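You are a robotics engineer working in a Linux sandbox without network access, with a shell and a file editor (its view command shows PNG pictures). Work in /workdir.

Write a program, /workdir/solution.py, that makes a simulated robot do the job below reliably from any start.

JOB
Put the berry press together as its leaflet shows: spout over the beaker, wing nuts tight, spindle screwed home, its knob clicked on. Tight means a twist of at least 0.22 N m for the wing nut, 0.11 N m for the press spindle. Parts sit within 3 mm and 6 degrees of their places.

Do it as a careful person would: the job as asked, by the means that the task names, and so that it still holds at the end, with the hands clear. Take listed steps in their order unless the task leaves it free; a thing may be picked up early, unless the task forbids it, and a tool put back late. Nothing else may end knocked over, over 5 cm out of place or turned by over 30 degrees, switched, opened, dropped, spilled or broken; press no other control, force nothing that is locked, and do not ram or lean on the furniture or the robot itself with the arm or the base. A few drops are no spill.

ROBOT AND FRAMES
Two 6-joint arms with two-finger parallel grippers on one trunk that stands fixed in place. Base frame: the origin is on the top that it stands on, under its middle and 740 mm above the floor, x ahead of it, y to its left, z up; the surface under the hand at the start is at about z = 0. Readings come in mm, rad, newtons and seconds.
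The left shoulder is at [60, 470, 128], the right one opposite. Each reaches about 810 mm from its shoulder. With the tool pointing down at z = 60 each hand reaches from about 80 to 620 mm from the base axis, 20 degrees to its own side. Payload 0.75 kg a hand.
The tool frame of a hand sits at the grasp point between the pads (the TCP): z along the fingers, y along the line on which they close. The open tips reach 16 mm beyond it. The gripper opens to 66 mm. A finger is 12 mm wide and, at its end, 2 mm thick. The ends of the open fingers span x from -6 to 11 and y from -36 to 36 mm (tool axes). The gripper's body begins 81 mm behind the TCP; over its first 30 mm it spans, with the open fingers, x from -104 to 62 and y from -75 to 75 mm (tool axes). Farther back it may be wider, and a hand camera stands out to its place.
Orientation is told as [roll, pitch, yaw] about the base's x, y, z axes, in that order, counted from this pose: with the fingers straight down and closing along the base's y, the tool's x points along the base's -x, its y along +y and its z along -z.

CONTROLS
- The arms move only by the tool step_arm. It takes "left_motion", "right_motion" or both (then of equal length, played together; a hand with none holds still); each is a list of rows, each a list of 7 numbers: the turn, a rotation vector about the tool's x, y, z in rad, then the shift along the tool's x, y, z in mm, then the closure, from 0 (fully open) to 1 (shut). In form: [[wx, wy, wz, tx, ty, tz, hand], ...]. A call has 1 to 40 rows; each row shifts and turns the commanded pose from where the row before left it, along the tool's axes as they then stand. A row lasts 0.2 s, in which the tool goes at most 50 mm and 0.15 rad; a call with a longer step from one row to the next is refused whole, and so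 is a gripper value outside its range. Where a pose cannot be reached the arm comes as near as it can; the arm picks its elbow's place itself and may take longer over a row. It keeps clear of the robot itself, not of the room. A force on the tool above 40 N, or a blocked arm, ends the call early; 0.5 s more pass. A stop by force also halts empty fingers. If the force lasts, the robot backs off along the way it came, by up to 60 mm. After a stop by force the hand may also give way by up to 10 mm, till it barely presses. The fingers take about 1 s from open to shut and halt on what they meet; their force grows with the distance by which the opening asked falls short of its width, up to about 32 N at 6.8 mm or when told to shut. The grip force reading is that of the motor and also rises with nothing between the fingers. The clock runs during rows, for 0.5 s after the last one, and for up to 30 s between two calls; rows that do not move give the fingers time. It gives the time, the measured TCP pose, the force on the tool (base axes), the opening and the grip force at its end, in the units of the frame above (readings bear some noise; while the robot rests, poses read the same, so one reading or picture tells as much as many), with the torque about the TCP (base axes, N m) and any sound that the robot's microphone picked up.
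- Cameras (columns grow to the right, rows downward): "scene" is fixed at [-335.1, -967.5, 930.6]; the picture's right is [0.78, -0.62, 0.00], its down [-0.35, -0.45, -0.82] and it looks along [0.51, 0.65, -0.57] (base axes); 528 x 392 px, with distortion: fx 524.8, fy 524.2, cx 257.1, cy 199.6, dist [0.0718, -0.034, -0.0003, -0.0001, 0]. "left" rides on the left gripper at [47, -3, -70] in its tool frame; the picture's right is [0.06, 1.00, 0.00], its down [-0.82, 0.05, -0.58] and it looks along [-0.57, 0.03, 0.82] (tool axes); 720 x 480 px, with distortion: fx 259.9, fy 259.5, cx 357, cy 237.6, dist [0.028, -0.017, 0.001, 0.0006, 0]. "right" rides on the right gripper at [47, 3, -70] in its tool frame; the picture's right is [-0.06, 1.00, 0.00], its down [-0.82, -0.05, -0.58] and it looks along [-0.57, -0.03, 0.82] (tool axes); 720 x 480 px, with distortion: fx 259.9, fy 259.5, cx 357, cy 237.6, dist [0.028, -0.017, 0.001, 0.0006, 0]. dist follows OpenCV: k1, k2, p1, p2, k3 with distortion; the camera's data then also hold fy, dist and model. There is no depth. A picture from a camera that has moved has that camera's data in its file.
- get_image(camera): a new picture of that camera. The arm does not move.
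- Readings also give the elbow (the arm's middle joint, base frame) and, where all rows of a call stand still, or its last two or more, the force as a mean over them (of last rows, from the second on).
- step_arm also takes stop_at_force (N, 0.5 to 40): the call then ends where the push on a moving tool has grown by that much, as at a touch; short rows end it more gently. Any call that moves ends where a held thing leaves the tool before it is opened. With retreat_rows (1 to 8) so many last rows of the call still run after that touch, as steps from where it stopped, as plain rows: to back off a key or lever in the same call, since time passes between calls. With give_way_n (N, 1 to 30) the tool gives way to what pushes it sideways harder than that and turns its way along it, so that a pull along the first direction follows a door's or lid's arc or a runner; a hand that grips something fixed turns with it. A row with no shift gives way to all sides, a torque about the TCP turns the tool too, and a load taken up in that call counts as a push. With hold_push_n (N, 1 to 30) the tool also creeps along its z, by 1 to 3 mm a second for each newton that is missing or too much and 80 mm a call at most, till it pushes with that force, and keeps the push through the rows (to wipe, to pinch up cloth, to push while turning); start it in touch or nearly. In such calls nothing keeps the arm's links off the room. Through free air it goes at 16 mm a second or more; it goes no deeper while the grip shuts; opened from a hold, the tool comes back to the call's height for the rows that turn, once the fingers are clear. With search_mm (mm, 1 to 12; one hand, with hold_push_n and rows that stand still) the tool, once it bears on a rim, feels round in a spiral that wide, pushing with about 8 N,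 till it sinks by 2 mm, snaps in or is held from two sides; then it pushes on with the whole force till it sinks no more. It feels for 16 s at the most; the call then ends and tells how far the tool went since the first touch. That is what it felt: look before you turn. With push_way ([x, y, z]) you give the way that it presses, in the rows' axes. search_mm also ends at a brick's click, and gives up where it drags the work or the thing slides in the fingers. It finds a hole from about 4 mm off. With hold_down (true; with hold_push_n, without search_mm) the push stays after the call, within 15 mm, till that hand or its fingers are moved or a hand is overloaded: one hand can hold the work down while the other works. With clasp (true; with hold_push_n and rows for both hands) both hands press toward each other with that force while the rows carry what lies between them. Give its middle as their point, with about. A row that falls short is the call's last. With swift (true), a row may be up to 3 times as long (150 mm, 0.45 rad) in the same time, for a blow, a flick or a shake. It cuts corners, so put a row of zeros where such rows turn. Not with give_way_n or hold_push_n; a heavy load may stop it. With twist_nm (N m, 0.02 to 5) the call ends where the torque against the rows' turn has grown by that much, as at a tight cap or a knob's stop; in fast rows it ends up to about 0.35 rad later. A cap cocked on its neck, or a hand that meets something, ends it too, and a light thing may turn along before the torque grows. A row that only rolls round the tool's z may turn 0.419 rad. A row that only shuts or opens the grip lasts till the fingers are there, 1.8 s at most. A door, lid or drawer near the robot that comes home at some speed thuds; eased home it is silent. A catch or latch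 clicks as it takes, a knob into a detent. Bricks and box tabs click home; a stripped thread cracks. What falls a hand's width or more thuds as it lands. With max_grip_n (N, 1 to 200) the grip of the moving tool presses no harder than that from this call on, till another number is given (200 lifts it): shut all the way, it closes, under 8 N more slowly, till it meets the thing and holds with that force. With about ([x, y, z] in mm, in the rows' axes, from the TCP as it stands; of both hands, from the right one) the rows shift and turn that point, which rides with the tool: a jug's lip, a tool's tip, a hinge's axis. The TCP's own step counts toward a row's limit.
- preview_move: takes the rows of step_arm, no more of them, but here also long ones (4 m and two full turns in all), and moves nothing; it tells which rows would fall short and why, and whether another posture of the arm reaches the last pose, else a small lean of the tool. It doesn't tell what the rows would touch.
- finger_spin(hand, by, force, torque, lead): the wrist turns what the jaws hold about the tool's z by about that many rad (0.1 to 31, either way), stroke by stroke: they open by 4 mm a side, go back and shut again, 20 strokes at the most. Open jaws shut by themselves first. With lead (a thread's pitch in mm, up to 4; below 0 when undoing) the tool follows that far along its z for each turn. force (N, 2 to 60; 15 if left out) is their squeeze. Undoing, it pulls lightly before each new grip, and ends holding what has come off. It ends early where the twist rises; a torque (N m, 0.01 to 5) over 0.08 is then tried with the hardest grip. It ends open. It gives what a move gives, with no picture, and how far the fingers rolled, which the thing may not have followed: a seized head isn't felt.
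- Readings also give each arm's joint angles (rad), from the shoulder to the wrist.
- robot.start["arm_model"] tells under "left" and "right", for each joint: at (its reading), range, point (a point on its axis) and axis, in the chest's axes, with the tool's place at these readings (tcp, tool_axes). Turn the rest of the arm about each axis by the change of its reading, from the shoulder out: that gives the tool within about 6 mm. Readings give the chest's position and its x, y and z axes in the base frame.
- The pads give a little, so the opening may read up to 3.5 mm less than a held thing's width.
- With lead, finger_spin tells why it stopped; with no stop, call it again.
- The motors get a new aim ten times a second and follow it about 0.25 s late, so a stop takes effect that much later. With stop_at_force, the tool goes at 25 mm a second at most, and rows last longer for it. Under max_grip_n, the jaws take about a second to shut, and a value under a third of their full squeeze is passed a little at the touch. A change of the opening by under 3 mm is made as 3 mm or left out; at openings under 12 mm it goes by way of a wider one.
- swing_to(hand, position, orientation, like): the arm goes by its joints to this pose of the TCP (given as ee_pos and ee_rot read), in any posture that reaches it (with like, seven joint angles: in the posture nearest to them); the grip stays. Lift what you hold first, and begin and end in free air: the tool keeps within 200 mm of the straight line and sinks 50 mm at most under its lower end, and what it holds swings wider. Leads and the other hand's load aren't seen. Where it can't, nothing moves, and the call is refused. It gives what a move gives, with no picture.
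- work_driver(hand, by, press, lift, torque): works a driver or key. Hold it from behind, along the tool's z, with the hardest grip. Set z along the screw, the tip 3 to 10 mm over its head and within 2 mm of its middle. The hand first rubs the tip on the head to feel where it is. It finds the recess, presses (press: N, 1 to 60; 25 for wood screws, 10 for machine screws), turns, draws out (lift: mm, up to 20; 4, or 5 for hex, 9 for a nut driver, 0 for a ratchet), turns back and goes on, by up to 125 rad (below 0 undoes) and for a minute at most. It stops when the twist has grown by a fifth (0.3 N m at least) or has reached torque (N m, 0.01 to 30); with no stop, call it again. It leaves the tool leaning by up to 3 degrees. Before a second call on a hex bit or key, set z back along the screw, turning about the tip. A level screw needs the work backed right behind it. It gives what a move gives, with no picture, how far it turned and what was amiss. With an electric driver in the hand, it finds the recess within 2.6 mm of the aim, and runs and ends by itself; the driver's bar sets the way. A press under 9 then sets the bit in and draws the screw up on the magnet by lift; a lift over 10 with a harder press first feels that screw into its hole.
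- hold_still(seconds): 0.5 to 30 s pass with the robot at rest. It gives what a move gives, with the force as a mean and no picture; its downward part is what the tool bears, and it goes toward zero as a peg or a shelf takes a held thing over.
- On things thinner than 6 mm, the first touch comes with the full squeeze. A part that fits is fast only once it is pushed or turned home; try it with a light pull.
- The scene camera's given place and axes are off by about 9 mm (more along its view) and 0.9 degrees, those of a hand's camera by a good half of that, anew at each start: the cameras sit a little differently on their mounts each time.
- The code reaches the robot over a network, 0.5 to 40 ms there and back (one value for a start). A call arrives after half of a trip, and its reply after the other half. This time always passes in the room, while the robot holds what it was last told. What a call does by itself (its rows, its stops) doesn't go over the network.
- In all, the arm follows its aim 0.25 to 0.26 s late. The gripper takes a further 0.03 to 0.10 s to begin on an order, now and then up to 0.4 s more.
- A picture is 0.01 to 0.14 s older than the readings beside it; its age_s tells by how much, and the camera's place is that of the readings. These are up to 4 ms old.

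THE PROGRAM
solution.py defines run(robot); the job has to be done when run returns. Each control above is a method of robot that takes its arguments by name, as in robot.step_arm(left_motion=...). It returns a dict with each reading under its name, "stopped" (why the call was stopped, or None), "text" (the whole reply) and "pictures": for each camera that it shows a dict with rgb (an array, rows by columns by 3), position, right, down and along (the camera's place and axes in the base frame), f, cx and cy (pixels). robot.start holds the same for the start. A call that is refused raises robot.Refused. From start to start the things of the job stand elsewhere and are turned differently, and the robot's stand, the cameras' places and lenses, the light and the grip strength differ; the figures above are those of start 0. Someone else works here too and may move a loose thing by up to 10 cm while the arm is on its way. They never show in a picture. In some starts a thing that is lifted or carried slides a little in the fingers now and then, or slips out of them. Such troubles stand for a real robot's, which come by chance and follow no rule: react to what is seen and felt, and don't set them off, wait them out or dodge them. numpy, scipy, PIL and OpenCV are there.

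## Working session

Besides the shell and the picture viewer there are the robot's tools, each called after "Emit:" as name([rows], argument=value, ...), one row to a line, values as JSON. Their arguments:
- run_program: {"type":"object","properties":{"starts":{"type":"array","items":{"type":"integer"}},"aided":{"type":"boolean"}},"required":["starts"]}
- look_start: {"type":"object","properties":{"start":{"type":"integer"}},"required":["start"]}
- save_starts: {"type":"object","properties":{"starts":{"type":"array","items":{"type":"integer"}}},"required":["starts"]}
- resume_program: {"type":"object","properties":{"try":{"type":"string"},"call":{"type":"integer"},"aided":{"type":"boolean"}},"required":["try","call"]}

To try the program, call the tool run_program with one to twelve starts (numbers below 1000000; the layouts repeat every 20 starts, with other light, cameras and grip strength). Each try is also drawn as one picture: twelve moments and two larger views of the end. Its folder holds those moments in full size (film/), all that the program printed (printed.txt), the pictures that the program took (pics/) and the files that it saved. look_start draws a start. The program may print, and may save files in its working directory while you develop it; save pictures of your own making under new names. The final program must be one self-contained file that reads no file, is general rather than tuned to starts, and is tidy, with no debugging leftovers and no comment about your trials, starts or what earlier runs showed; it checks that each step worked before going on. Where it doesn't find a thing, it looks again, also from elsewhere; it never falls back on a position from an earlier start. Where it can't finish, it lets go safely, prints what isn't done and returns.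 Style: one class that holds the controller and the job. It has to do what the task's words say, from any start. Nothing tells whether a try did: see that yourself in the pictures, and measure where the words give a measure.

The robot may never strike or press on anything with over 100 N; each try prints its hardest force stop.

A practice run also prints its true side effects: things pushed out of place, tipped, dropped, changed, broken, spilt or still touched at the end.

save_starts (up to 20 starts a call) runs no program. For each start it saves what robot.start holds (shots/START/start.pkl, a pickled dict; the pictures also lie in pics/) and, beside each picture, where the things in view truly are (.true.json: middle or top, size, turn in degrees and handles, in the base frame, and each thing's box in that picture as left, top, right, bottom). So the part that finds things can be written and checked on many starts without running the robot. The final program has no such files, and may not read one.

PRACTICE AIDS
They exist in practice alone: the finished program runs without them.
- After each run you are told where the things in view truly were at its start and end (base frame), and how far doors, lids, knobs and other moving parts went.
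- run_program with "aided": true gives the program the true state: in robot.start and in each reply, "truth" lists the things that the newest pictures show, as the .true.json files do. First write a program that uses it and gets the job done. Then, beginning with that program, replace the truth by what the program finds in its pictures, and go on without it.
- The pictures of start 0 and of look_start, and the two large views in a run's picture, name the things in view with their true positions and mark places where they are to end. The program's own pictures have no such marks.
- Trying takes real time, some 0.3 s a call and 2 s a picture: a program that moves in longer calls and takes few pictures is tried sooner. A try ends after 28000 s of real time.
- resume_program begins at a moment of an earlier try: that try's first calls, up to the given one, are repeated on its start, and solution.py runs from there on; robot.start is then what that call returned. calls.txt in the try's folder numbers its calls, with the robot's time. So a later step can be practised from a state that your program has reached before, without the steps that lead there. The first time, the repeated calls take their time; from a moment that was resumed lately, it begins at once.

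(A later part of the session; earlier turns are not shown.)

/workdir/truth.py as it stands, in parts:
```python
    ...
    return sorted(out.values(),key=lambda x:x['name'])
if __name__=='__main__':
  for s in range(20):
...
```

Emit:
run_program(starts=[0], aided=true)

```text
start 0: the program ran to its end; ended at 46 s after 44 calls; force stops 0; side effects: none; picture: runs/003_start0/film.png
truly, at the start (base frame, mm): press stand middle [342.0, -73.0, 109.0], turned -90.0 degrees; juice beaker middle [240.0, 273.0, 30.0], turned 68.0 degrees; juice pan middle [407.0, 122.0, 20.0], turned -90.0 degrees; drain disc middle [256.0, 135.0, 21.0], turned -25.0 degrees; stave basket middle [422.0, -258.0, 44.0], turned -90.0 degrees; pressing plate middle [479.0, -420.0, 40.0], turned 85.0 degrees; cross bar middle [325.0, -308.0, 20.0], turned -90.0 degrees; wing nut middle [505.0, -19.0, 11.0], turned -161.0 degrees; wing nut middle [205.0, -89.0, 17.0], turned 126.0 degrees; press spindle middle [349.0, 249.0, 21.0], turned -83.0 degrees; spindle knob middle [232.0, -306.0, 21.0], turned -122.0 degrees; spindle block middle [441.0, 239.0, 24.0], turned -90.0 degrees; berry press leaflet middle [614.0, 246.0, 133.0], turned -88.0 degrees; berry press board middle [347.0, -73.0, 5.0], turned -90.0 degrees
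truly, at the end (base frame, mm): press stand middle [342.0, -73.0, 109.0], turned -90.0 degrees; juice beaker middle [240.0, 273.0, 30.0], turned 68.0 degrees; juice pan middle [407.0, 122.0, 20.0], turned -90.0 degrees; drain disc middle [256.0, 135.0, 21.0], turned -25.0 degrees; stave basket middle [422.0, -258.0, 44.0], turned -90.0 degrees; pressing plate middle [479.0, -420.0, 40.0], turned 85.0 degrees; cross bar middle [325.0, -308.0, 20.0], turned -90.0 degrees; wing nut middle [205.0, -89.0, 17.0], turned 126.0 degrees; press spindle middle [349.0, 249.0, 21.0], turned -83.0 degrees; spindle knob middle [232.0, -306.0, 21.0], turned -122.0 degrees; spindle block middle [441.0, 239.0, 24.0], turned -90.0 degrees; berry press board middle [347.0, -73.0, 5.0], turned -90.0 degrees; berry press leaflet middle [614.0, 246.0, 133.0], turned -88.0 degrees
d', 'text', 'taken', 'truth', 'pictures']
left go [380. 250. 100.] err [ 0.8 -0.4  5.5] [ 0.29 -0.69 -0.17] F [-0.5, -1.2, 1.5] None [] t 16.8 1.02
pic left 0.66 ['stopped', 'text', 'taken', 'truth', 'pictures']
left go [400. 122. 100.] err [-0.6  2.2 -0.6] [ 0.8  -0.17 -0.11] F [-5.3, 6.1, -0.6] None [] t 18.8 1.02
pic left 0.56 ['stopped', 'text', 'taken', 'truth', 'pictures']
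left go [280. 135. 100.] err [ 3.8 -0.2 -9.5] [ 1.43  0.23 -0.  ] F [4.7, -6.7, 0.2] None [] t 20.8 1.05
pic left 0.56 ['stopped', 'text', 'taken', 'truth', 'pictures']
left go [260. 273. 100.] err [ 4.5 -0.5 -2.6] [0.8  0.   0.11] F [4.2, -4.8, -0.4] None [] t 22.8 1.04
pic left 0.67 ['stopped', 'text', 'taken', 'truth', 'pictures']
right go [ 440. -400.  140.] err [2.2 4.2 3. ] [-0.11 -0.11  0.11] F [-1.3, -0.3, 1.8] None [] t 25.0 1.16
pic right 0.57 ['stopped', 'text', 'taken', 'truth', 'pictures']
right go [ 420. -258.  140.] err [-1.3  0.   1.7] [-0.23 -0.    0.23] F [-5.7, -3.3, -2.8] None [] t 27.0 1.09
pic right 0.55 ['stopped', 'text', 'taken', 'truth', 'pictures']
right go [ 330. -308.  100.] err [ 1.3  1.6 -3.2] [-0.52  0.4   0.  ] F [4.6, 2.9, -1.4] None [] t 28.8 1.02
pic right 0.69 ['stopped', 'text', 'taken', 'truth', 'pictures']
right go [ 240. -308.   80.] err [ 2.3 -1.5 -1.7] [-0.4   0.11  0.  ] F [3.1, 3.3, 0.4] None [] t 30.6 1.04
pic right 0.55 ['stopped', 'text', 'taken', 'truth', 'pictures']
right go [ 205. -308.   60.] err [ 2.  -1.7  0.5] [-0.29 -0.11 -0.06] F [2.9, 2.9, 0.0] None [] t 31.9 0.74
pic right 0.56 ['stopped', 'text', 'taken', 'truth', 'pictures']
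right go [ 205. -308.  280.] err [-3.  -1.5  0.2] [-0.17 -0.17 -0.  ] F [-0.8, -2.8, -3.0] None [] t 34.5 1.39
right go [205. -89. 280.] err [-0.3 -0.3 -2.1] [-0.52 -0.29  0.11] F [-3.2, -6.4, -3.5] None [] t 37.1 1.53
pic right 0.57 ['stopped', 'text', 'taken', 'truth', 'pictures']
right go [205. -89.  60.] err [ 2.4 -0.5  1.4] [-0.   -0.52 -0.11] F [0.6, 0.5, 2.4] None [] t 39.7 1.47
pic right 0.87 ['stopped', 'text', 'taken', 'truth', 'pictures']
right go [205. -89. 280.] err [-1.1  0.1 -5.1] [-0.57 -0.29 -0.  ] F [-2.0, -5.9, -3.8] None [] t 42.3 1.43
right go [380. -73. 280.] err [-26.4  -0.8  -1. ] [-0.4  -0.29 -0.23] F [-2.8, -3.0, -1.1] None [] t 44.0 0.98
pic right 0.57 ['stopped', 'text', 'taken', 'truth', 'pictures']
right go [ 380. -163.  240.] err [-25.   -2.6  -8.7] [-1.2   0.4  -0.11] F [6.8, 7.2, 3.7] None [] t 45.9 1.01
pic right 0.71 ['stopped', 'text', 'taken', 'truth', 'pictures']
```

```bash
cd /workdir; ls runs/003_start0 runs/003_start0/pics | tr '\n' ' '; head -60 runs/003_start0/printed.txt; cat runs/003_start0/calls.txt | head -8; cat > mont.py <<'E'
import cv2,sys,numpy as np
def mont(files,out,cols=2,rot=True,scale=1.0):
    L=[]
    for f in files:
        i=cv2.imread(f) if isinstance(f,str) else f
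        if rot and i.shape[1]==720: i=i[::-1,::-1].copy()
        if scale!=1: i=cv2.resize(i,None,fx=scale,fy=scale,interpolation=cv2.INTER_AREA if scale<1 else cv2.INTER_CUBIC)
        if isinstance(f,str): cv2.putText(i,f.split('/')[-1][:-4],(3,14),0,.5,(0,255,255),1)
        L.append(i)
    h=max(i.shape[0] for i in L); w=max(i.shape[1] for i in L)
    L=[cv2.copyMakeBorder(i,0,h-i.shape[0],0,w-i.shape[1],0) for i in L]
    while len(L)%cols: L.append(np.zeros_like(L[0]))
    cv2.imwrite(out,np.vstack([np.hstack(L[r:r+cols]) for r in range(0,len(L),cols)]))
if __name__=='__main__':
    mont(sys.argv[4:],sys.argv[1],int(sys.argv[2]),True,float(sys.argv[3]))
E
```

```text
runs/003_start0: calls.txt film film.png pics printed.txt solution.py  runs/003_start0/pics: 000_left.json 000_left.png 000_right.json 000_right.png 000_scene.json 000_scene.png 002_left.json 002_left.png 004_left.json 004_left.png 007_left.json 007_left.png 009_left.json 009_left.png 011_left.json 011_left.png 014_left.json 014_left.png 016_left.json 016_left.png 018_left.json 018_left.png 021_left.json 021_left.png 023_left.json 023_left.png 025_left.json 025_left.png 028_left.json 028_left.png 030_right.json 030_right.png 032_right.json 032_right.png 035_right.json 035_right.png 037_right.json 037_right.png 039_right.json 039_right.png 043_right.json 043_right.png 046_right.json 046_right.png 049_right.json 049_right.png 052_right.json 052_right.png /workdir/runs/003_start0 ['Refused', 'start']
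left go [440. 300. 260.] err [-3.6 -2.2  3.8] [ 0.19 -0.29 -0.04] F [1.2, -0.6, 2.8] None [] t 2.2 1.22
time_s: 2.2
left_ee_pos: [436.4, 297.8, 263.8]
left_ee_rot: [0.004, -0.605, -0.003]
left_ft_force: [1.2, -0.6, 2.8]
left_mean force: [0.83, -0.45, 2.71]
left_wrist_torque: [0.0, 0.15, -0.01]
left_width: 65.9
left_gripper_force: 0.1
left_joint angles: [0.581, -0.148, 0.0, 1.738, -0.37, 1.059, 0.679]
left_elbow: [72.1, 461.9, 434.0]
right_ee_pos: [355.9, -400.7, 272.7]
right_ee_rot: [-0.005, 0.012, 0.0]
right_ft_force: [-1.0, -1.5, -2.0]
right_mean force: [-1.37, -0.35, -1.54]
right_wrist_torque: [0.05, -0.15, -0.01]
right_width: 65.9
right_gripper_force: 0.1
right_joint angles: [0.232, -0.166, 0.0, 1.606, -0.002, 1.714, 0.23]
right_elbow: [68.9, -468.1, 433.8]
left joints allow a turn about the tool's z of: [3.665, -2.269]
chest position: [-0.2, -0.2, 128.0]
chest axes: [[1.0, 0.0, 0.0], [0.0, 1.0, 0.0], [0.0, 0.0, 1.0]]
pic left 0.91 ['stopped', 'text', 'taken', 'truth', 'pictures']
taken
left go [480. 360. 250.] err [ 0.6 -2.  -1.9] [0.43 0.57 0.25] F [5.7, -3.0, 2.4] None [] t 3.8 0.86
pic left 0.81 ['stopped', 'text', 'taken', 'truth', 'pictures']
left go [480. 246. 250.] err [-2.6 -0.5 -2.9] [0.68 0.17 0.22] F [-4.2, 4.1, -1.9] None [] t 5.6 1.15
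pic left 0.71 ['stopped', 'text', 'taken', 'truth', 'pictures']
left go [480. 130. 250.] err [-3.8 -0.4 -3.7] [ 0.93  0.05 -0.04] F [-3.7, 5.3, -2.3] None [] t 7.4 0.96
pic left 0.56 ['stopped', 'text', 'taken', 'truth', 'pictures']
left go [470. 130. 180.] err [ 2.2 -2.4  3.4] [ 0.43 -0.58 -0.12] F [0.2, -1.1, 1.9] None [] t 9.0 0.85
pic left 0.54 ['stopped', 'text', 'taken', 'truth', 'pictures']
left go [470. 246. 180.] err [ 2.6 -2.2 -6.9] [1.   0.34 0.17] F [5.3, -4.5, 0.5] None [] t 10.8 0.97
pic left 0.7 ['stopped', 'text', 'taken', 'truth', 'pictures']
left go [470. 360. 180.] err [ 1.5 -1.7 -7. ] [0.48 0.46 0.2 ] F [5.5, -3.2, 0.5] None [] t 12.6 0.99
pic left 0.56 ['stopped', 'text', 'taken', 'truth', 'pictures']
left go [380. 250. 200.] err [-3.   2.8 -0.2] [ 0.69 -0.23 -0.11] F [-3.8, 2.7, -3.0] None [] t 15.0 1.34
pic left 0.58 ['stopped', 'text', 'taken', 'truth', 'pictures']
left go [380. 250. 100.] err [ 0.8 -0.4  5.5] [ 0.29 -0.69 -0.17] F [-0.5, -1.2, 1.5] None [] t 16.8 1.02
pic left 0.66 ['stopped', 'text', 'taken', 'truth', 'pictures']
left go [400. 122. 100.] err [-0.6  2.2 -0.6] [ 0.8  -0.17 -0.11] F [-5.3, 6.1, -0.6] None [] t 18.8 1.02
pic left 0.56 ['stopped', 'text', 'taken', 'truth', 'pictures']
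left go [280. 135. 100.] err [ 3.8 -0.2 -9.5] [ 1.43  0.23 -0.  ] F [4.7, -6.7, 0.2] None [] t 20.8 1.05
pic left 0.56 ['stopped', 'text', 'taken', 'truth', 'pictures']
left go [260. 273. 100.] err [ 4.5 -0.5 -2.6] [0.8  0.   0.11] F [4.2, -4.8, -0.4] None [] t 22.8 1.04
pic left 0.67 ['stopped', 'text', 'taken', 'truth', 'pictures']
right go [ 440. -400.  140.] err [2.2 4.2 3. ] [-0.11 -0.11  0.11] F [-1.3, -0.3, 1.8] None [] t 25.0 1.16
pic right 0.57 ['stopped', 'text', 'taken', 'truth', 'pictures']
right go [ 420. -258.  140.] err [-1.3  0.   1.7] [-0.23 -0.    0.23] F [-5.7, -3.3, -2.8] None [] t 27.0 1.09
pic right 0.55 ['stopped', 'text', 'taken', 'truth', 'pictures']
right go [ 330. -308.  100.] err [ 1.3  1.6 -3.2] [-0.52  0.4   0.  ] F [4.6, 2.9, -1.4] None [] t 28.8 1.02
pic right 0.69 ['stopped', 'text', 'taken', 'truth', 'pictures']
right go [ 240. -308.   80.] err [ 2.3 -1.5 -1.7] [-0.4   0.11  0.  ] F [3.1, 3.3, 0.4] None [] t 30.6 1.04
pic right 0.55 ['stopped', 'text', 'taken', 'truth', 'pictures']
right go [ 205. -308.   60.] err [ 2.  -1.7  0.5] [-0.29 -0.11 -0.06] F [2.9, 2.9, 0.0] None [] t 31.9 0.74
pic right 0.56 ['stopped', 'text', 'taken', 'truth', 'pictures']
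right go [ 205. -308.  280.] err [-3.  -1.5  0.2] [-0.17 -0.17 -0.  ] F [-0.8, -2.8, -3.0] None [] t 34.5 1.39
right go [205. -89. 280.] err [-0.3 -0.3 -2.1] [-0.52 -0.29  0.11] F [-3.2, -6.4, -3.5] None [] t 37.1 1.53
1 2.2 s step_arm
2 2.2 s get_image
3 3.8 s step_arm
4 3.8 s get_image
5 5.6 s step_arm
6 5.6 s get_image
7 7.4 s step_arm
8 7.4 s get_image
```

```bash
cd /workdir; P=runs/003_start0/pics; python3 mont.py v/a.png 2 1.2 $P/004_left.png $P/007_left.png $P/014_left.png $P/011_left.png
```

```text
(no output)
```

View /workdir/v/a.png

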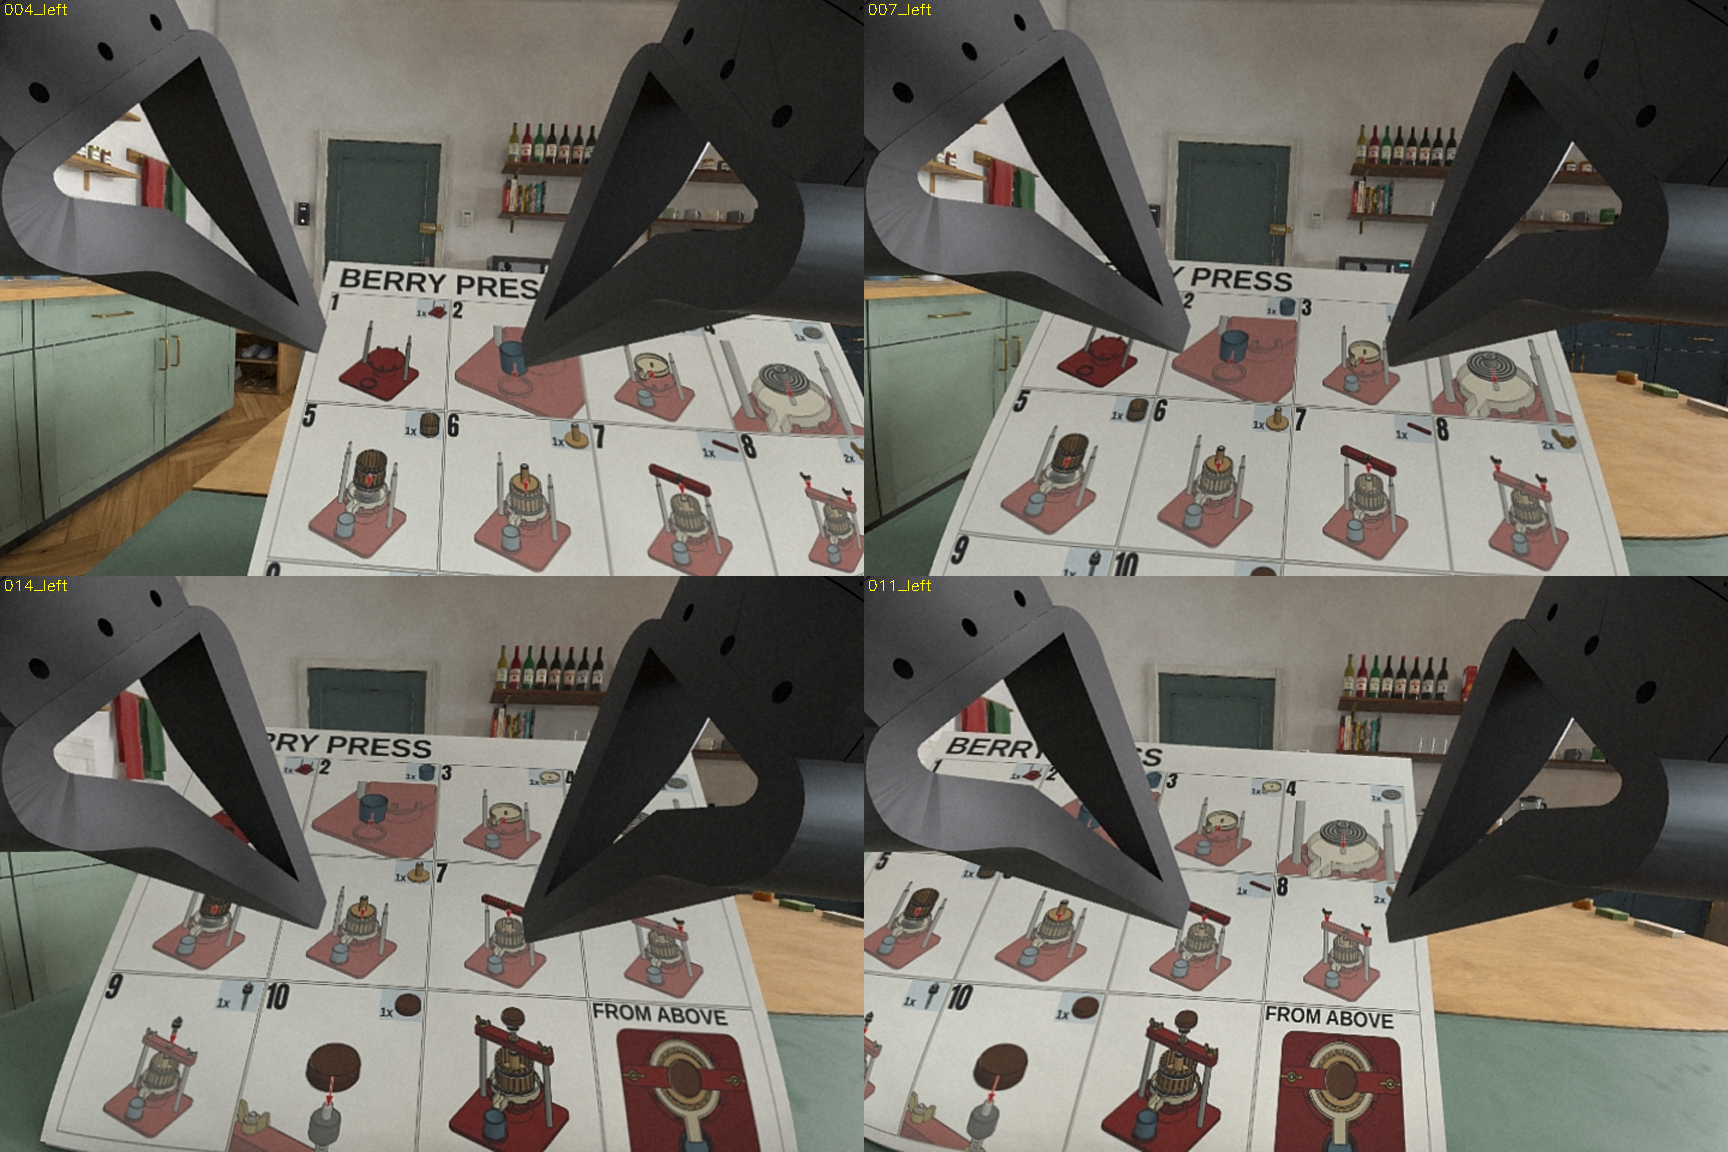

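```bash
cd /workdir; P=runs/003_start0/pics; python3 mont.py v/a.png 2 1 $P/021_left.png $P/023_left.png $P/025_left.png $P/028_left.png $P/030_right.png $P/032_right.png;  python3 mont.py v/b.png 2 1 $P/035_right.png $P/037_right.png $P/043_right.png $P/046_right.png $P/049_right.png $P/052_right.png
```

```text
(no output)
```

View /workdir/v/a.png

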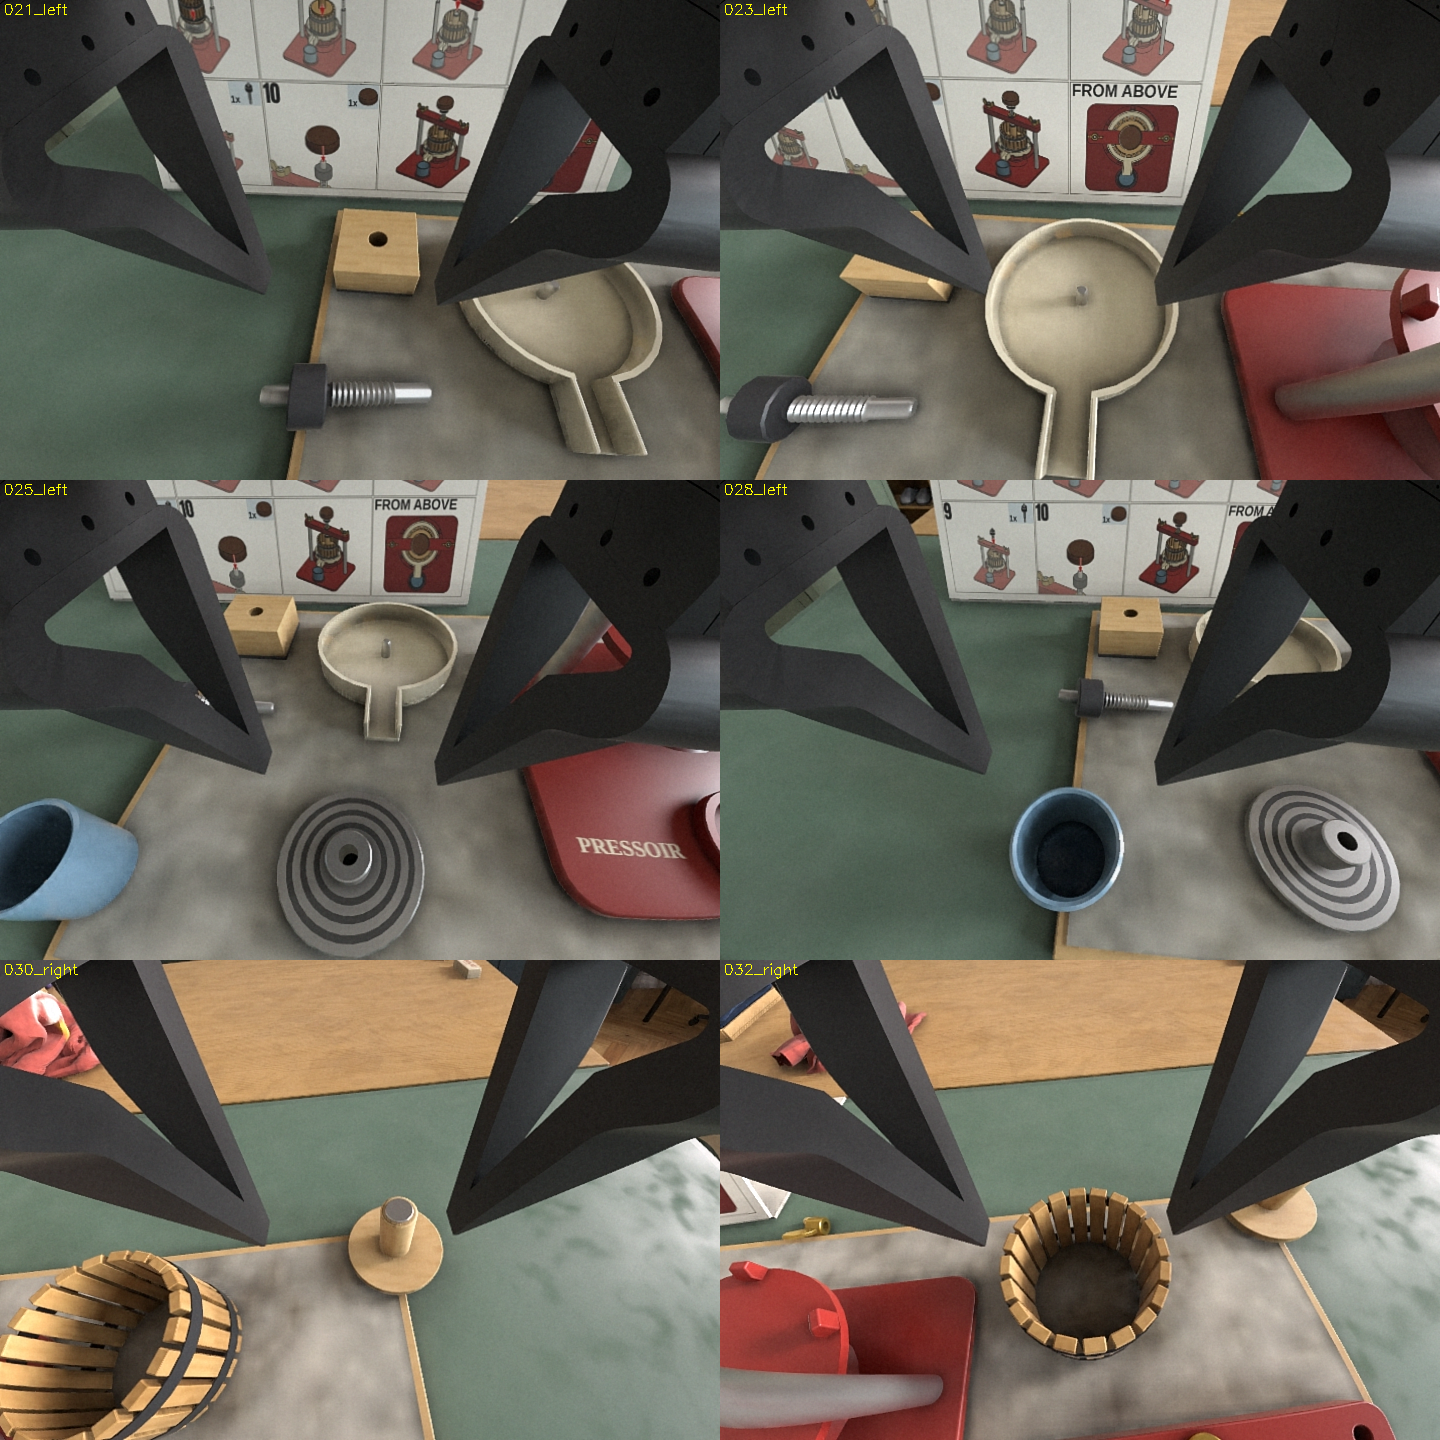

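View /workdir/v/b.png

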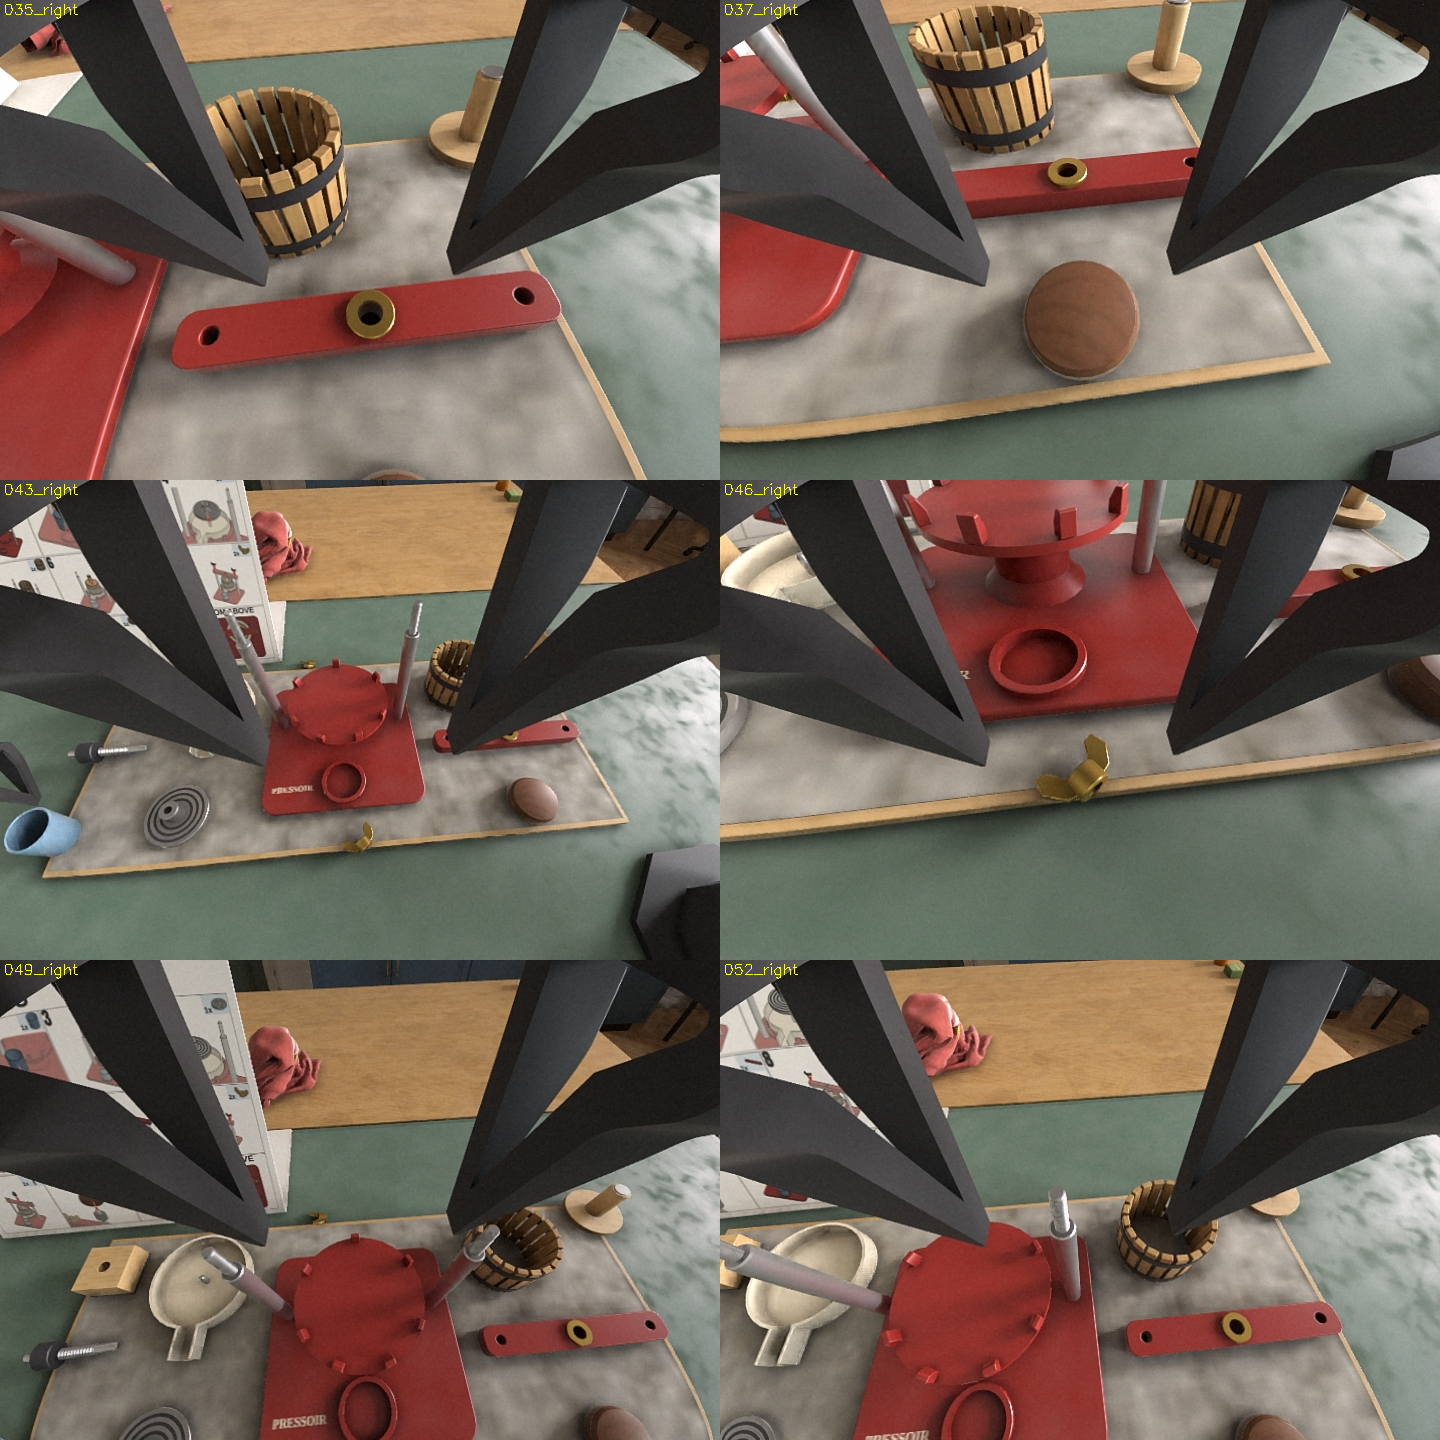

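```bash
cd /workdir; cat > kin0.py <<'E'
import numpy as np, pickle, time, os
from scipy.spatial.transform import Rotation as Rot
R0=np.diag([-1.,1,-1])
def rpy2R(r): return Rot.from_euler('xyz',r).as_matrix()@R0
def rv(w): return Rot.from_rotvec(w).as_matrix()
def lg(R): return Rot.from_matrix(R).as_rotvec()
def TT(R,p):
    T=np.eye(4); T[:3,:3]=R; T[:3,3]=p; return T
def Rx(a): c,s=np.cos(a),np.sin(a); return np.array([[1,0,0],[0,c,-s],[0,s,c]])
def Ry(a): c,s=np.cos(a),np.sin(a); return np.array([[c,0,s],[0,1,0],[-s,0,c]])
def Rz(a): c,s=np.cos(a),np.sin(a); return np.array([[c,-s,0],[s,c,0],[0,0,1]])
RT=np.array([[0,0,1.],[0,1,0],[-1,0,0]])
class Arm:
    # own angles: all right-handed about z,y,y,x,y,x ; zero = upper arm up, forearm and tool ahead
    def __init__(s,side):
        s.sg=np.array([-1,1,1,-1,1,-1.]) if side=='left' else np.ones(6)
        s.S=np.array([60,470 if side=='left' else -470,128.])
    def q(s,reading):
        q=np.array(reading,float)[[0,1,3,4,5,6]]*s.sg; q[2]-=np.pi/2; return q
    def chain(s,q):
        R1=Rz(q[0]);R2=R1@Ry(q[1]);E=s.S+R2@[59.55,0,300];R3=R2@Ry(q[2]);W=E+R3[:,0]*300
        R4=R3@Rx(q[3]);R5=R4@Ry(q[4]);R6=R5@Rx(q[5])
        ax=np.array([[0,0,1],R1[:,1],R1[:,1],R3[:,0],R4[:,1],R5[:,0]]);pt=np.array([s.S,s.S,E,W,W,W])
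        return TT(R6@RT,W+R6[:,0]*199.9),ax,pt
    def fk(s,q): return s.chain(q)[0]
    def jac(s,q):
        T,ax,pt=s.chain(q); return np.vstack([np.cross(ax,T[:3,3]-pt).T,ax.T])
    def ik(s,T,ref=None):
        W=T[:3,3]-199.9*T[:3,2]-s.S
        a=np.hypot(59.55,300);d=np.linalg.norm(W)
        if d>a+300-.5: return None
        q1=np.arctan2(W[1],W[0]);el=np.arctan2(np.hypot(W[0],W[1]),W[2])
        q2=el-np.arccos((a*a+d*d-9e4)/(2*a*d))-np.arctan2(59.55,300)
        q3=np.pi/2-np.arccos((a*a+9e4-d*d)/(600*a))+np.arctan2(59.55,300)
        M=(Rz(q1)@Ry(q2+q3)).T@T[:3,:3]@RT.T
        q5=np.arccos(np.clip(M[0,0],-1,1));q4=np.arctan2(M[1,0],-M[2,0]);q6=np.arctan2(M[0,1],M[0,2])
        return np.array([q1,q2,q3,q4,q5,q6])
    def ok(s,q): return q is not None and -1.8<q[1]<1.2 and -1.5<q[2]<1.5 and abs(q[3])<3 and .15<q[4]<2.17 and abs(q[5])<3
def pose(r,h): return TT(rpy2R(r[h+'_ee_rot']),r[h+'_ee_pos'])
class B:
    def __init__(s,robot):
        s.r=robot; s.last=robot.start; s.arm={h:Arm(h) for h in('left','right')}
        s.cmd={h:pose(s.last,h) for h in s.arm}
        s.grip={'left':0.,'right':0.}; s.log=[]; s.pics=[]
    def send(s,h,Ts,hold=2,**k):
        rows=[];T0=s.cmd[h]
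        for T in Ts:
            D=np.linalg.inv(T0)@T; rows.append([*lg(D[:3,:3]),*D[:3,3],s.grip[h]]); T0=T
        rows+= [[0,0,0,0,0,0,s.grip[h]]]*hold
        rows=[[float(x) for x in r] for r in rows]
        for i in range(0,len(rows),40): s.last=s.r.step_arm(**{h+'_motion':rows[i:i+40]},**k)
        s.cmd[h]=T0
        s.log.append(dict(h=h,cmd=T0,r={k:v for k,v in s.last.items() if k not in('pictures','truth')}))
        return s.last
    def goq(s,h,q1,**k):
        A=s.arm[h];q0=A.ik(s.cmd[h]);n=1
        while 1:
            Ts=[A.fk(q0+(q1-q0)*i/n) for i in range(n+1)]
            if all(np.linalg.norm(a[:3,3]-b[:3,3])<35 and np.linalg.norm(lg(a[:3,:3].T@b[:3,:3]))<.14 for a,b in zip(Ts,Ts[1:])): break
            n+=1
        return s.send(h,Ts[1:],**k)
    def go(s,h,T,**k): return s.goq(h,s.arm[h].ik(T),**k)
    def line(s,h,T,step=20,**k):
        T0=s.cmd[h];w=lg(T0[:3,:3].T@T[:3,:3]);d=T[:3,3]-T0[:3,3]
        n=int(max(1,np.ceil(np.linalg.norm(d)/step),np.ceil(np.linalg.norm(w)/.12)))
        return s.send(h,[TT(T0[:3,:3]@rv(w*i/n),T0[:3,3]+d*i/n) for i in range(1,n+1)],**k)
    def pic(s,c,tag=''):
        r=s.r.get_image(camera=c); p=dict(r['pictures'][c]); p.update(cam=c,tag=tag,truth=r.get('truth'),r={k:v for k,v in s.last.items() if k not in('pictures','truth')},cmd=dict(s.cmd))
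        s.pics.append(p); return p
    def save(s): pickle.dump(dict(log=s.log,pics=s.pics,start=s.r.start),open('data.pkl','wb'))
E
python3 - <<'E'
from kin0 import *
for st in (0,1,5,9):
  d=pickle.load(open(f'shots/{st}/start.pkl','rb'))
  for h in('left','right'):
    A=Arm(h);m=d['arm_model'][h];q=A.q(m['at']);T=A.fk(q)
    print(h,(T[:3,3]-np.array(m['tcp'])-[0,0,128]).round(2),lg(T[:3,:3]@np.array(m['tool_axes'])).round(4),(A.ik(T)-q).round(5),(A.ik(pose(d,h))-A.q(d[h+'_joint angles'])).round(4))
    p=d['pictures'][h];C=TT(np.array([p['right'],p['down'],p['along']]).T,p['position']);X=np.linalg.inv(pose(d,h))@C
    print('   ',X[:3,3].round(1),X[:3,:3].T.round(3).tolist(),p['f'],p['cx'],p['cy'],p['dist'],p['rgb'].shape)
E
```

```text
left [-0.07 -0.04 -0.13] [-0.      0.0007 -0.0008] [-0.  0.  0. -0. -0. -0.] [ 0.0008 -0.001  -0.0016  0.0001  0.0002  0.0002]
    [ 47.6  -2.8 -70.8] [[0.061, 0.998, 0.0], [-0.816, 0.05, -0.575], [-0.574, 0.035, 0.818]] 259.9 357.0 237.6 [ 0.028  -0.017   0.001   0.0006  0.    ] (480, 720, 3)
right [-0.11  0.02 -0.18] [0.0001 0.0007 0.0008] [ 0. -0.  0.  0.  0.  0.] [-0.0006 -0.0003  0.0005 -0.0001 -0.0008  0.0011]
    [ 46.6   3.9 -71.7] [[-0.058, 0.998, -0.0], [-0.817, -0.048, -0.575], [-0.574, -0.033, 0.818]] 259.9 357.0 237.6 [ 0.028  -0.017   0.001   0.0006  0.    ] (480, 720, 3)
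left [-0.05 -0.01 -0.22] [ 0.0001  0.0008 -0.0008] [ 0. -0. -0. -0.  0.  0.] [ 0.0001 -0.0002 -0.0007  0.0002 -0.0008 -0.0008]
    [ 47.4  -2.6 -70.6] [[0.06, 0.998, -0.0], [-0.816, 0.049, -0.576], [-0.575, 0.035, 0.818]] 259.9 357.0 237.6 [ 0.028  -0.017   0.001   0.0006  0.    ] (480, 720, 3)
right [-0.   -0.   -0.15] [0.     0.0008 0.0007] [ 0.  0. -0.  0.  0.  0.] [ 0.0006 -0.0005  0.0009 -0.0006 -0.001   0.0017]
    [ 46.4   3.  -71. ] [[-0.059, 0.998, -0.0], [-0.817, -0.048, -0.575], [-0.574, -0.034, 0.818]] 259.9 357.0 237.6 [ 0.028  -0.017   0.001   0.0006  0.    ] (480, 720, 3)
left [-0.11  0.01 -0.16] [-0.0002  0.0008 -0.0008] [-0.  0. -0.  0. -0. -0.] [-0.0003  0.0005 -0.0018  0.001   0.0003 -0.0004]
    [ 47.1  -2.4 -70.9] [[0.061, 0.998, 0.0], [-0.817, 0.05, -0.575], [-0.574, 0.035, 0.818]] 259.9 357.0 237.6 [ 0.028  -0.017   0.001   0.0006  0.    ] (480, 720, 3)
right [-0.03 -0.03 -0.21] [0.0001 0.0008 0.0007] [ 0.  0. -0. -0.  0.  0.] [-0.001   0.0003 -0.0029  0.001   0.0014  0.    ]
    [ 46.2   2.5 -71.4] [[-0.06, 0.998, -0.0], [-0.816, -0.049, -0.576], [-0.575, -0.034, 0.817]] 259.9 357.0 237.6 [ 0.028  -0.017   0.001   0.0006  0.    ] (480, 720, 3)
left [-0.09  0.02 -0.17] [-0.      0.0009 -0.0008] [ 0.  0.  0.  0. -0.  0.] [ 0.0009  0.0026 -0.0054  0.0014  0.0026  0.0005]
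    [ 47.1  -2.6 -70.3] [[0.061, 0.998, 0.001], [-0.817, 0.05, -0.575], [-0.574, 0.034, 0.819]] 259.9 357.0 237.6 [ 0.028  -0.017   0.001   0.0006  0.    ] (480, 720, 3)
right [-0.03  0.02 -0.2 ] [0.0001 0.0008 0.0008] [-0. -0. -0.  0.  0. -0.] [-0.     -0.0013  0.0003 -0.0014 -0.0012 -0.0005]
    [ 46.8   3.1 -70.8] [[-0.06, 0.998, 0.001], [-0.817, -0.048, -0.574], [-0.573, -0.035, 0.819]] 259.9 357.0 237.6 [ 0.028  -0.017   0.001   0.0006  0.    ] (480, 720, 3)
```

```bash
cd /workdir; cat kin0.py > solution.py; cat >> solution.py <<'E'
G=np.array([[x,y,z] for x,y,z in [(0,36,16),(0,-36,16),(0,0,16),(0,75,-70),(0,-75,-70),(0,55,-30),(0,-55,-30),(62,25,-70),(62,-25,-70),(-104,25,-81),(-104,-25,-81),(-60,0,-81),(0,0,-90),(40,60,-85),(40,-60,-85),(-40,60,-85),(-40,-60,-85),(0,0,-150),(0,0,-200)]],float)
def free(T):
    P=G@T[:3,:3].T+T[:3,3]
    if (P[:,2]<62).any(): return False
    if ((P[:,2]<235)&(P[:,0]>335)&(P[:,0]<425)&(P[:,1]>-205)&(P[:,1]<60)).any(): return False
    if ((P[:,2]<105)&(P[:,0]>290)&(P[:,1]>-480)&(P[:,1]<30)).any(): return False
    if ((P[:,1]>0)&(P[:,0]>490+P[:,2]*.5)&(P[:,2]<300)).any(): return False
    return (np.hypot(P[:,0],P[:,1])>130).all()
def run(robot):
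    b=B(robot); rng=np.random.default_rng(0)
    cam=TT(np.array([[0,1,0],[-.817,0,-.575],[-.575,0,.817]]).T,[47,0,-70])
    def view(h,c,dist,tilt,yawr,tag):
        A=b.arm[h]
        for k in range(3000):
            R=Rz(rng.uniform(-yawr,yawr))@rv([*rng.uniform(-tilt,tilt,2),0])@R0
            d=np.array([rng.uniform(-.15,.15),rng.uniform(-.5,-.15),1]);d=cam[:3,:3]@d/np.linalg.norm(d)
            T=TT(R,c-R@(cam[:3,3]+d*rng.uniform(*dist)));q=A.ik(T)
            if not A.ok(q) or not free(T): continue
            q0=A.ik(b.cmd[h])
            if all(free(A.fk(q0+(q-q0)*t)) for t in np.linspace(.05,1,25)): break
        else: print('no',tag); return
        r=b.goq(h,q,hold=3)
        if r['stopped']: print(r['stopped'])
        b.pic(h,tag)
    for h,parts in (('right',dict(stand=(350,-73,50),basket=(422,-258,50),plate=(479,-420,40),bar=(325,-308,25),knob=(232,-306,20),nut=(205,-89,17))),('left',dict(stand=(350,-73,50),pan=(420,122,20),disc=(256,135,20),beaker=(240,273,30),spindle=(349,249,21),block=(441,239,30)))):
        home=b.cmd[h]
        for n,c in parts.items():
            for i in range(24 if n=='stand' else 6):
                view(h,np.array(c),(200,400) if n=='stand' else (130,190),.6,2.6,n)
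        b.line(h,TT(b.cmd[h][:3,:3],b.cmd[h][:3,3]+[0,0,60])); b.go(h,home)
    b.save()
E
```

```text
(no output)
```

Emit:
run_program(starts=[0], aided=true)

```text
start 0: the program ran to its end; ended at 359 s after 184 calls; force stops 0; side effects: none; picture: runs/004_start0/film.png
truly, at the start (base frame, mm): press stand middle [342.0, -73.0, 109.0], turned -90.0 degrees; juice beaker middle [240.0, 273.0, 30.0], turned 68.0 degrees; juice pan middle [407.0, 122.0, 20.0], turned -90.0 degrees; drain disc middle [256.0, 135.0, 21.0], turned -25.0 degrees; stave basket middle [422.0, -258.0, 44.0], turned -90.0 degrees; pressing plate middle [479.0, -420.0, 40.0], turned 85.0 degrees; cross bar middle [325.0, -308.0, 20.0], turned -90.0 degrees; wing nut middle [505.0, -19.0, 11.0], turned -161.0 degrees; wing nut middle [205.0, -89.0, 17.0], turned 126.0 degrees; press spindle middle [349.0, 249.0, 21.0], turned -83.0 degrees; spindle knob middle [232.0, -306.0, 21.0], turned -122.0 degrees; spindle block middle [441.0, 239.0, 24.0], turned -90.0 degrees; berry press leaflet middle [614.0, 246.0, 133.0], turned -88.0 degrees; berry press board middle [347.0, -73.0, 5.0], turned -90.0 degrees
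truly, at the end (base frame, mm): press stand middle [342.0, -73.0, 109.0], turned -90.0 degrees; juice beaker middle [240.0, 273.0, 30.0], turned 68.0 degrees; juice pan middle [407.0, 122.0, 20.0], turned -90.0 degrees; drain disc middle [256.0, 135.0, 21.0], turned -25.0 degrees; stave basket middle [422.0, -258.0, 44.0], turned -90.0 degrees; pressing plate middle [479.0, -420.0, 40.0], turned 85.0 degrees; cross bar middle [325.0, -308.0, 20.0], turned -90.0 degrees; wing nut middle [505.0, -19.0, 11.0], turned -161.0 degrees; wing nut middle [205.0, -89.0, 17.0], turned 126.0 degrees; press spindle middle [349.0, 249.0, 21.0], turned -83.0 degrees; spindle knob middle [232.0, -306.0, 21.0], turned -122.0 degrees; spindle block middle [441.0, 239.0, 24.0], turned -90.0 degrees; berry press leaflet middle [614.0, 246.0, 133.0], turned -88.0 degrees; berry press board middle [347.0, -73.0, 5.0], turned -90.0 degrees
no basket
no basket
no basket
no basket
no basket
no basket
no plate
no plate
no plate
no plate
no plate
no plate
no pan
no pan
no pan
no pan
no pan
no pan
```

```bash
cd /workdir; cat > fric.py <<'E'
from kin0 import *
np.set_printoptions(precision=2,suppress=True,linewidth=170)
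D=pickle.load(open('runs/004_start0/data.pkl','rb'))
prev={}
X=[]
for l in D['log']:
    h=l['h'];A=Arm(h);qc=A.ik(l['cmd']);q=A.q(l['r'][h+'_joint angles'])
    J=A.jac(q);F=np.array(l['r'].get(h+'_mean force',l['r'][h+'_ft_force']));M=np.array(l['r'][h+'_wrist_torque'])
    tau=J[:3].T@F/1000+J[3:].T@M
    if h in prev: X.append((h,qc-prev[h],q-qc,tau,q))
    prev[h]=qc
for x in X[:14]: print(x[0][0],np.sign(x[1]).astype(int),np.degrees(x[2]),x[3])
for h in('left','right'):
  Y=[x for x in X if x[0]==h]
  for j in range(6):
    s=np.array([np.sign(x[1][j]) for x in Y]);big=np.array([abs(x[1][j])>.05 for x in Y]);e=np.degrees([x[2][j] for x in Y]);t=np.array([x[3][j] for x in Y])
    print(h,j,'e+ %.2f+-%.2f e- %.2f+-%.2f'%(e[big&(s>0)].mean(),e[big&(s>0)].std(),e[big&(s<0)].mean(),e[big&(s<0)].std()),'t+ %.2f+-%.2f t- %.2f+-%.2f'%(t[big&(s>0)].mean(),t[big&(s>0)].std(),t[big&(s<0)].mean(),t[big&(s<0)].std()),'kp',np.polyfit(np.radians(e),t,1),np.corrcoef(e,t)[0,1].round(2))
E
python3 fric.py
```

```text
r [-1 -1  1  1 -1  1] [ 0.12  0.93 -0.35 -0.9   0.42 -0.12] [ 0.31 -0.09 -1.88 -0.03 -1.05  0.  ]
r [ 1  1 -1 -1  1  1] [ 0.03 -0.3   0.87 -0.22 -0.28 -0.35] [-0.42  0.65  1.9   0.1   1.4  -0.03]
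r [-1 -1  1  1 -1  1] [ 0.69  0.75 -0.43 -0.87  0.36  0.14] [ 0.03 -0.29 -1.67  0.1  -0.88 -0.04]
r [-1  1 -1  1  1 -1] [-0.2  -0.19  0.25 -0.48  0.1  -0.31] [ 0.42  0.67  1.89 -0.24  0.98  0.01]
r [-1 -1  1  1 -1 -1] [ 0.07  0.88 -0.45 -0.34  0.37 -0.1 ] [-0.34  0.   -1.8   0.18 -1.02 -0.05]
r [-1  1 -1  1  1  1] [ 0.19  0.    0.15 -0.44  0.01 -0.33] [ 0.99  0.31  1.79 -0.34  1.26 -0.01]
r [ 1 -1  1 -1 -1  1] [ 0.11  0.85 -0.44 -0.48  0.36 -0.04] [-0.33 -0.04 -1.65  0.02 -0.95  0.01]
r [ 1  1 -1 -1  1 -1] [ 0.07 -0.28  0.65 -0.46  0.3   0.35] [-0.41  0.45  1.74  0.13  1.01  0.04]
r [-1 -1 -1  1  1 -1] [ 0.63  0.7   0.49 -0.8   0.33  0.43] [ 0.16  1.04  0.81  0.1  -0.14  0.  ]
r [-1  1 -1  1  1  1] [ 0.01 -0.29  0.67 -0.59 -0.25 -0.46] [ 0.31  0.49  1.8  -0.21  1.18 -0.03]
r [-1 -1  1  1 -1  1] [ 0.11  1.02 -0.52 -0.55  0.38  0.05] [-0.8   0.16 -1.63  0.28 -1.08 -0.03]
r [ 1  1 -1 -1 -1  1] [-0.08  0.25 -0.07 -0.39  0.6  -0.16] [-0.07  0.42  1.81 -0.13  1.2   0.04]
r [-1 -1  1  1  1 -1] [ 0.23  0.87 -0.36 -0.51 -0.23  0.12] [-0.45  0.14 -1.67  0.17 -1.21  0.01]
r [ 1  1 -1 -1 -1  1] [ 0.14  0.04  0.08 -0.83  0.8   0.25] [-0.09  0.44  1.87  0.09  1.16 -0.01]
left 0 e+ -0.36+-0.22 e- -0.11+-0.24 t+ -0.11+-0.39 t- 0.19+-0.49 kp [16.07  0.12] 0.15
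left 1 e+ -0.01+-0.40 e- 1.05+-0.52 t+ 0.60+-0.35 t- 0.11+-0.41 kp [-9.36  0.47] -0.25
left 2 e+ -0.33+-0.26 e- 0.45+-0.54 t+ -1.80+-0.34 t- 1.91+-0.44 kp [109.98   0.08] 0.6
left 3 e+ 0.61+-0.35 e- 1.03+-0.42 t+ -0.10+-0.13 t- 0.02+-0.13 kp [ 3.75 -0.08] 0.19
left 4 e+ -0.05+-0.39 e- 0.14+-0.34 t+ 1.30+-0.51 t- -0.97+-0.64 kp [-23.27   0.24] -0.11
left 5 e+ -0.60+-0.32 e- -0.12+-0.39 t+ 0.00+-0.03 t- 0.01+-0.04 kp [0.52 0.01] 0.11
right 0 e+ -0.03+-0.11 e- 0.18+-0.24 t+ -0.06+-0.43 t- 0.11+-0.38 kp [1.04 0.03] 0.01
right 1 e+ -0.04+-0.23 e- 0.92+-0.35 t+ 0.45+-0.20 t- 0.18+-0.45 kp [-9.28  0.37] -0.23
right 2 e+ -0.37+-0.14 e- 0.39+-0.41 t+ -1.65+-0.25 t- 1.46+-0.47 kp [146.15  -0.06] 0.77
right 3 e+ -0.66+-0.32 e- -0.43+-0.19 t+ -0.01+-0.18 t- 0.03+-0.13 kp [8.72 0.09] 0.28
right 4 e+ -0.16+-0.39 e- 0.38+-0.24 t+ 0.56+-0.80 t- -0.56+-0.86 kp [-23.52  -0.03] -0.17
right 5 e+ -0.10+-0.30 e- 0.31+-0.33 t+ -0.01+-0.03 t- 0.00+-0.03 kp [ 1.28 -0.01] 0.29
```

```bash
cd /workdir; cat > sheet.py <<'E'
import pickle,cv2,numpy as np,sys
from mont import mont
def load(r): return pickle.load(open(f'runs/{r}/data.pkl','rb'))
def sheet(D,idx,out,cols=4,scale=.55):
    L=[]
    for i in idx:
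        p=D['pics'][i];im=cv2.resize(p['rgb'][...,::-1],None,fx=scale,fy=scale,interpolation=cv2.INTER_AREA);cv2.putText(im,f"{i} {p['cam'][0]} {p['tag']}",(3,14),0,.5,(0,255,255),1);L.append(im)
    mont(L,out,cols,rot=False)
E
python3 -c "
from sheet import *
D=load('004_start0');print([(i,p['tag']) for i,p in enumerate(D['pics']) if i==0 or p['tag']!=D['pics'][i-1]['tag']],len(D['pics']))
sheet(D,[0,2,4,6,8,10,12,14,16,18,20,22,44,46,48,50,52,54,56,58],'v/a.png')"
```

```text
[(0, 'stand'), (24, 'bar'), (30, 'knob'), (36, 'nut'), (42, 'stand'), (66, 'disc'), (72, 'beaker'), (78, 'spindle'), (84, 'block')] 90
```

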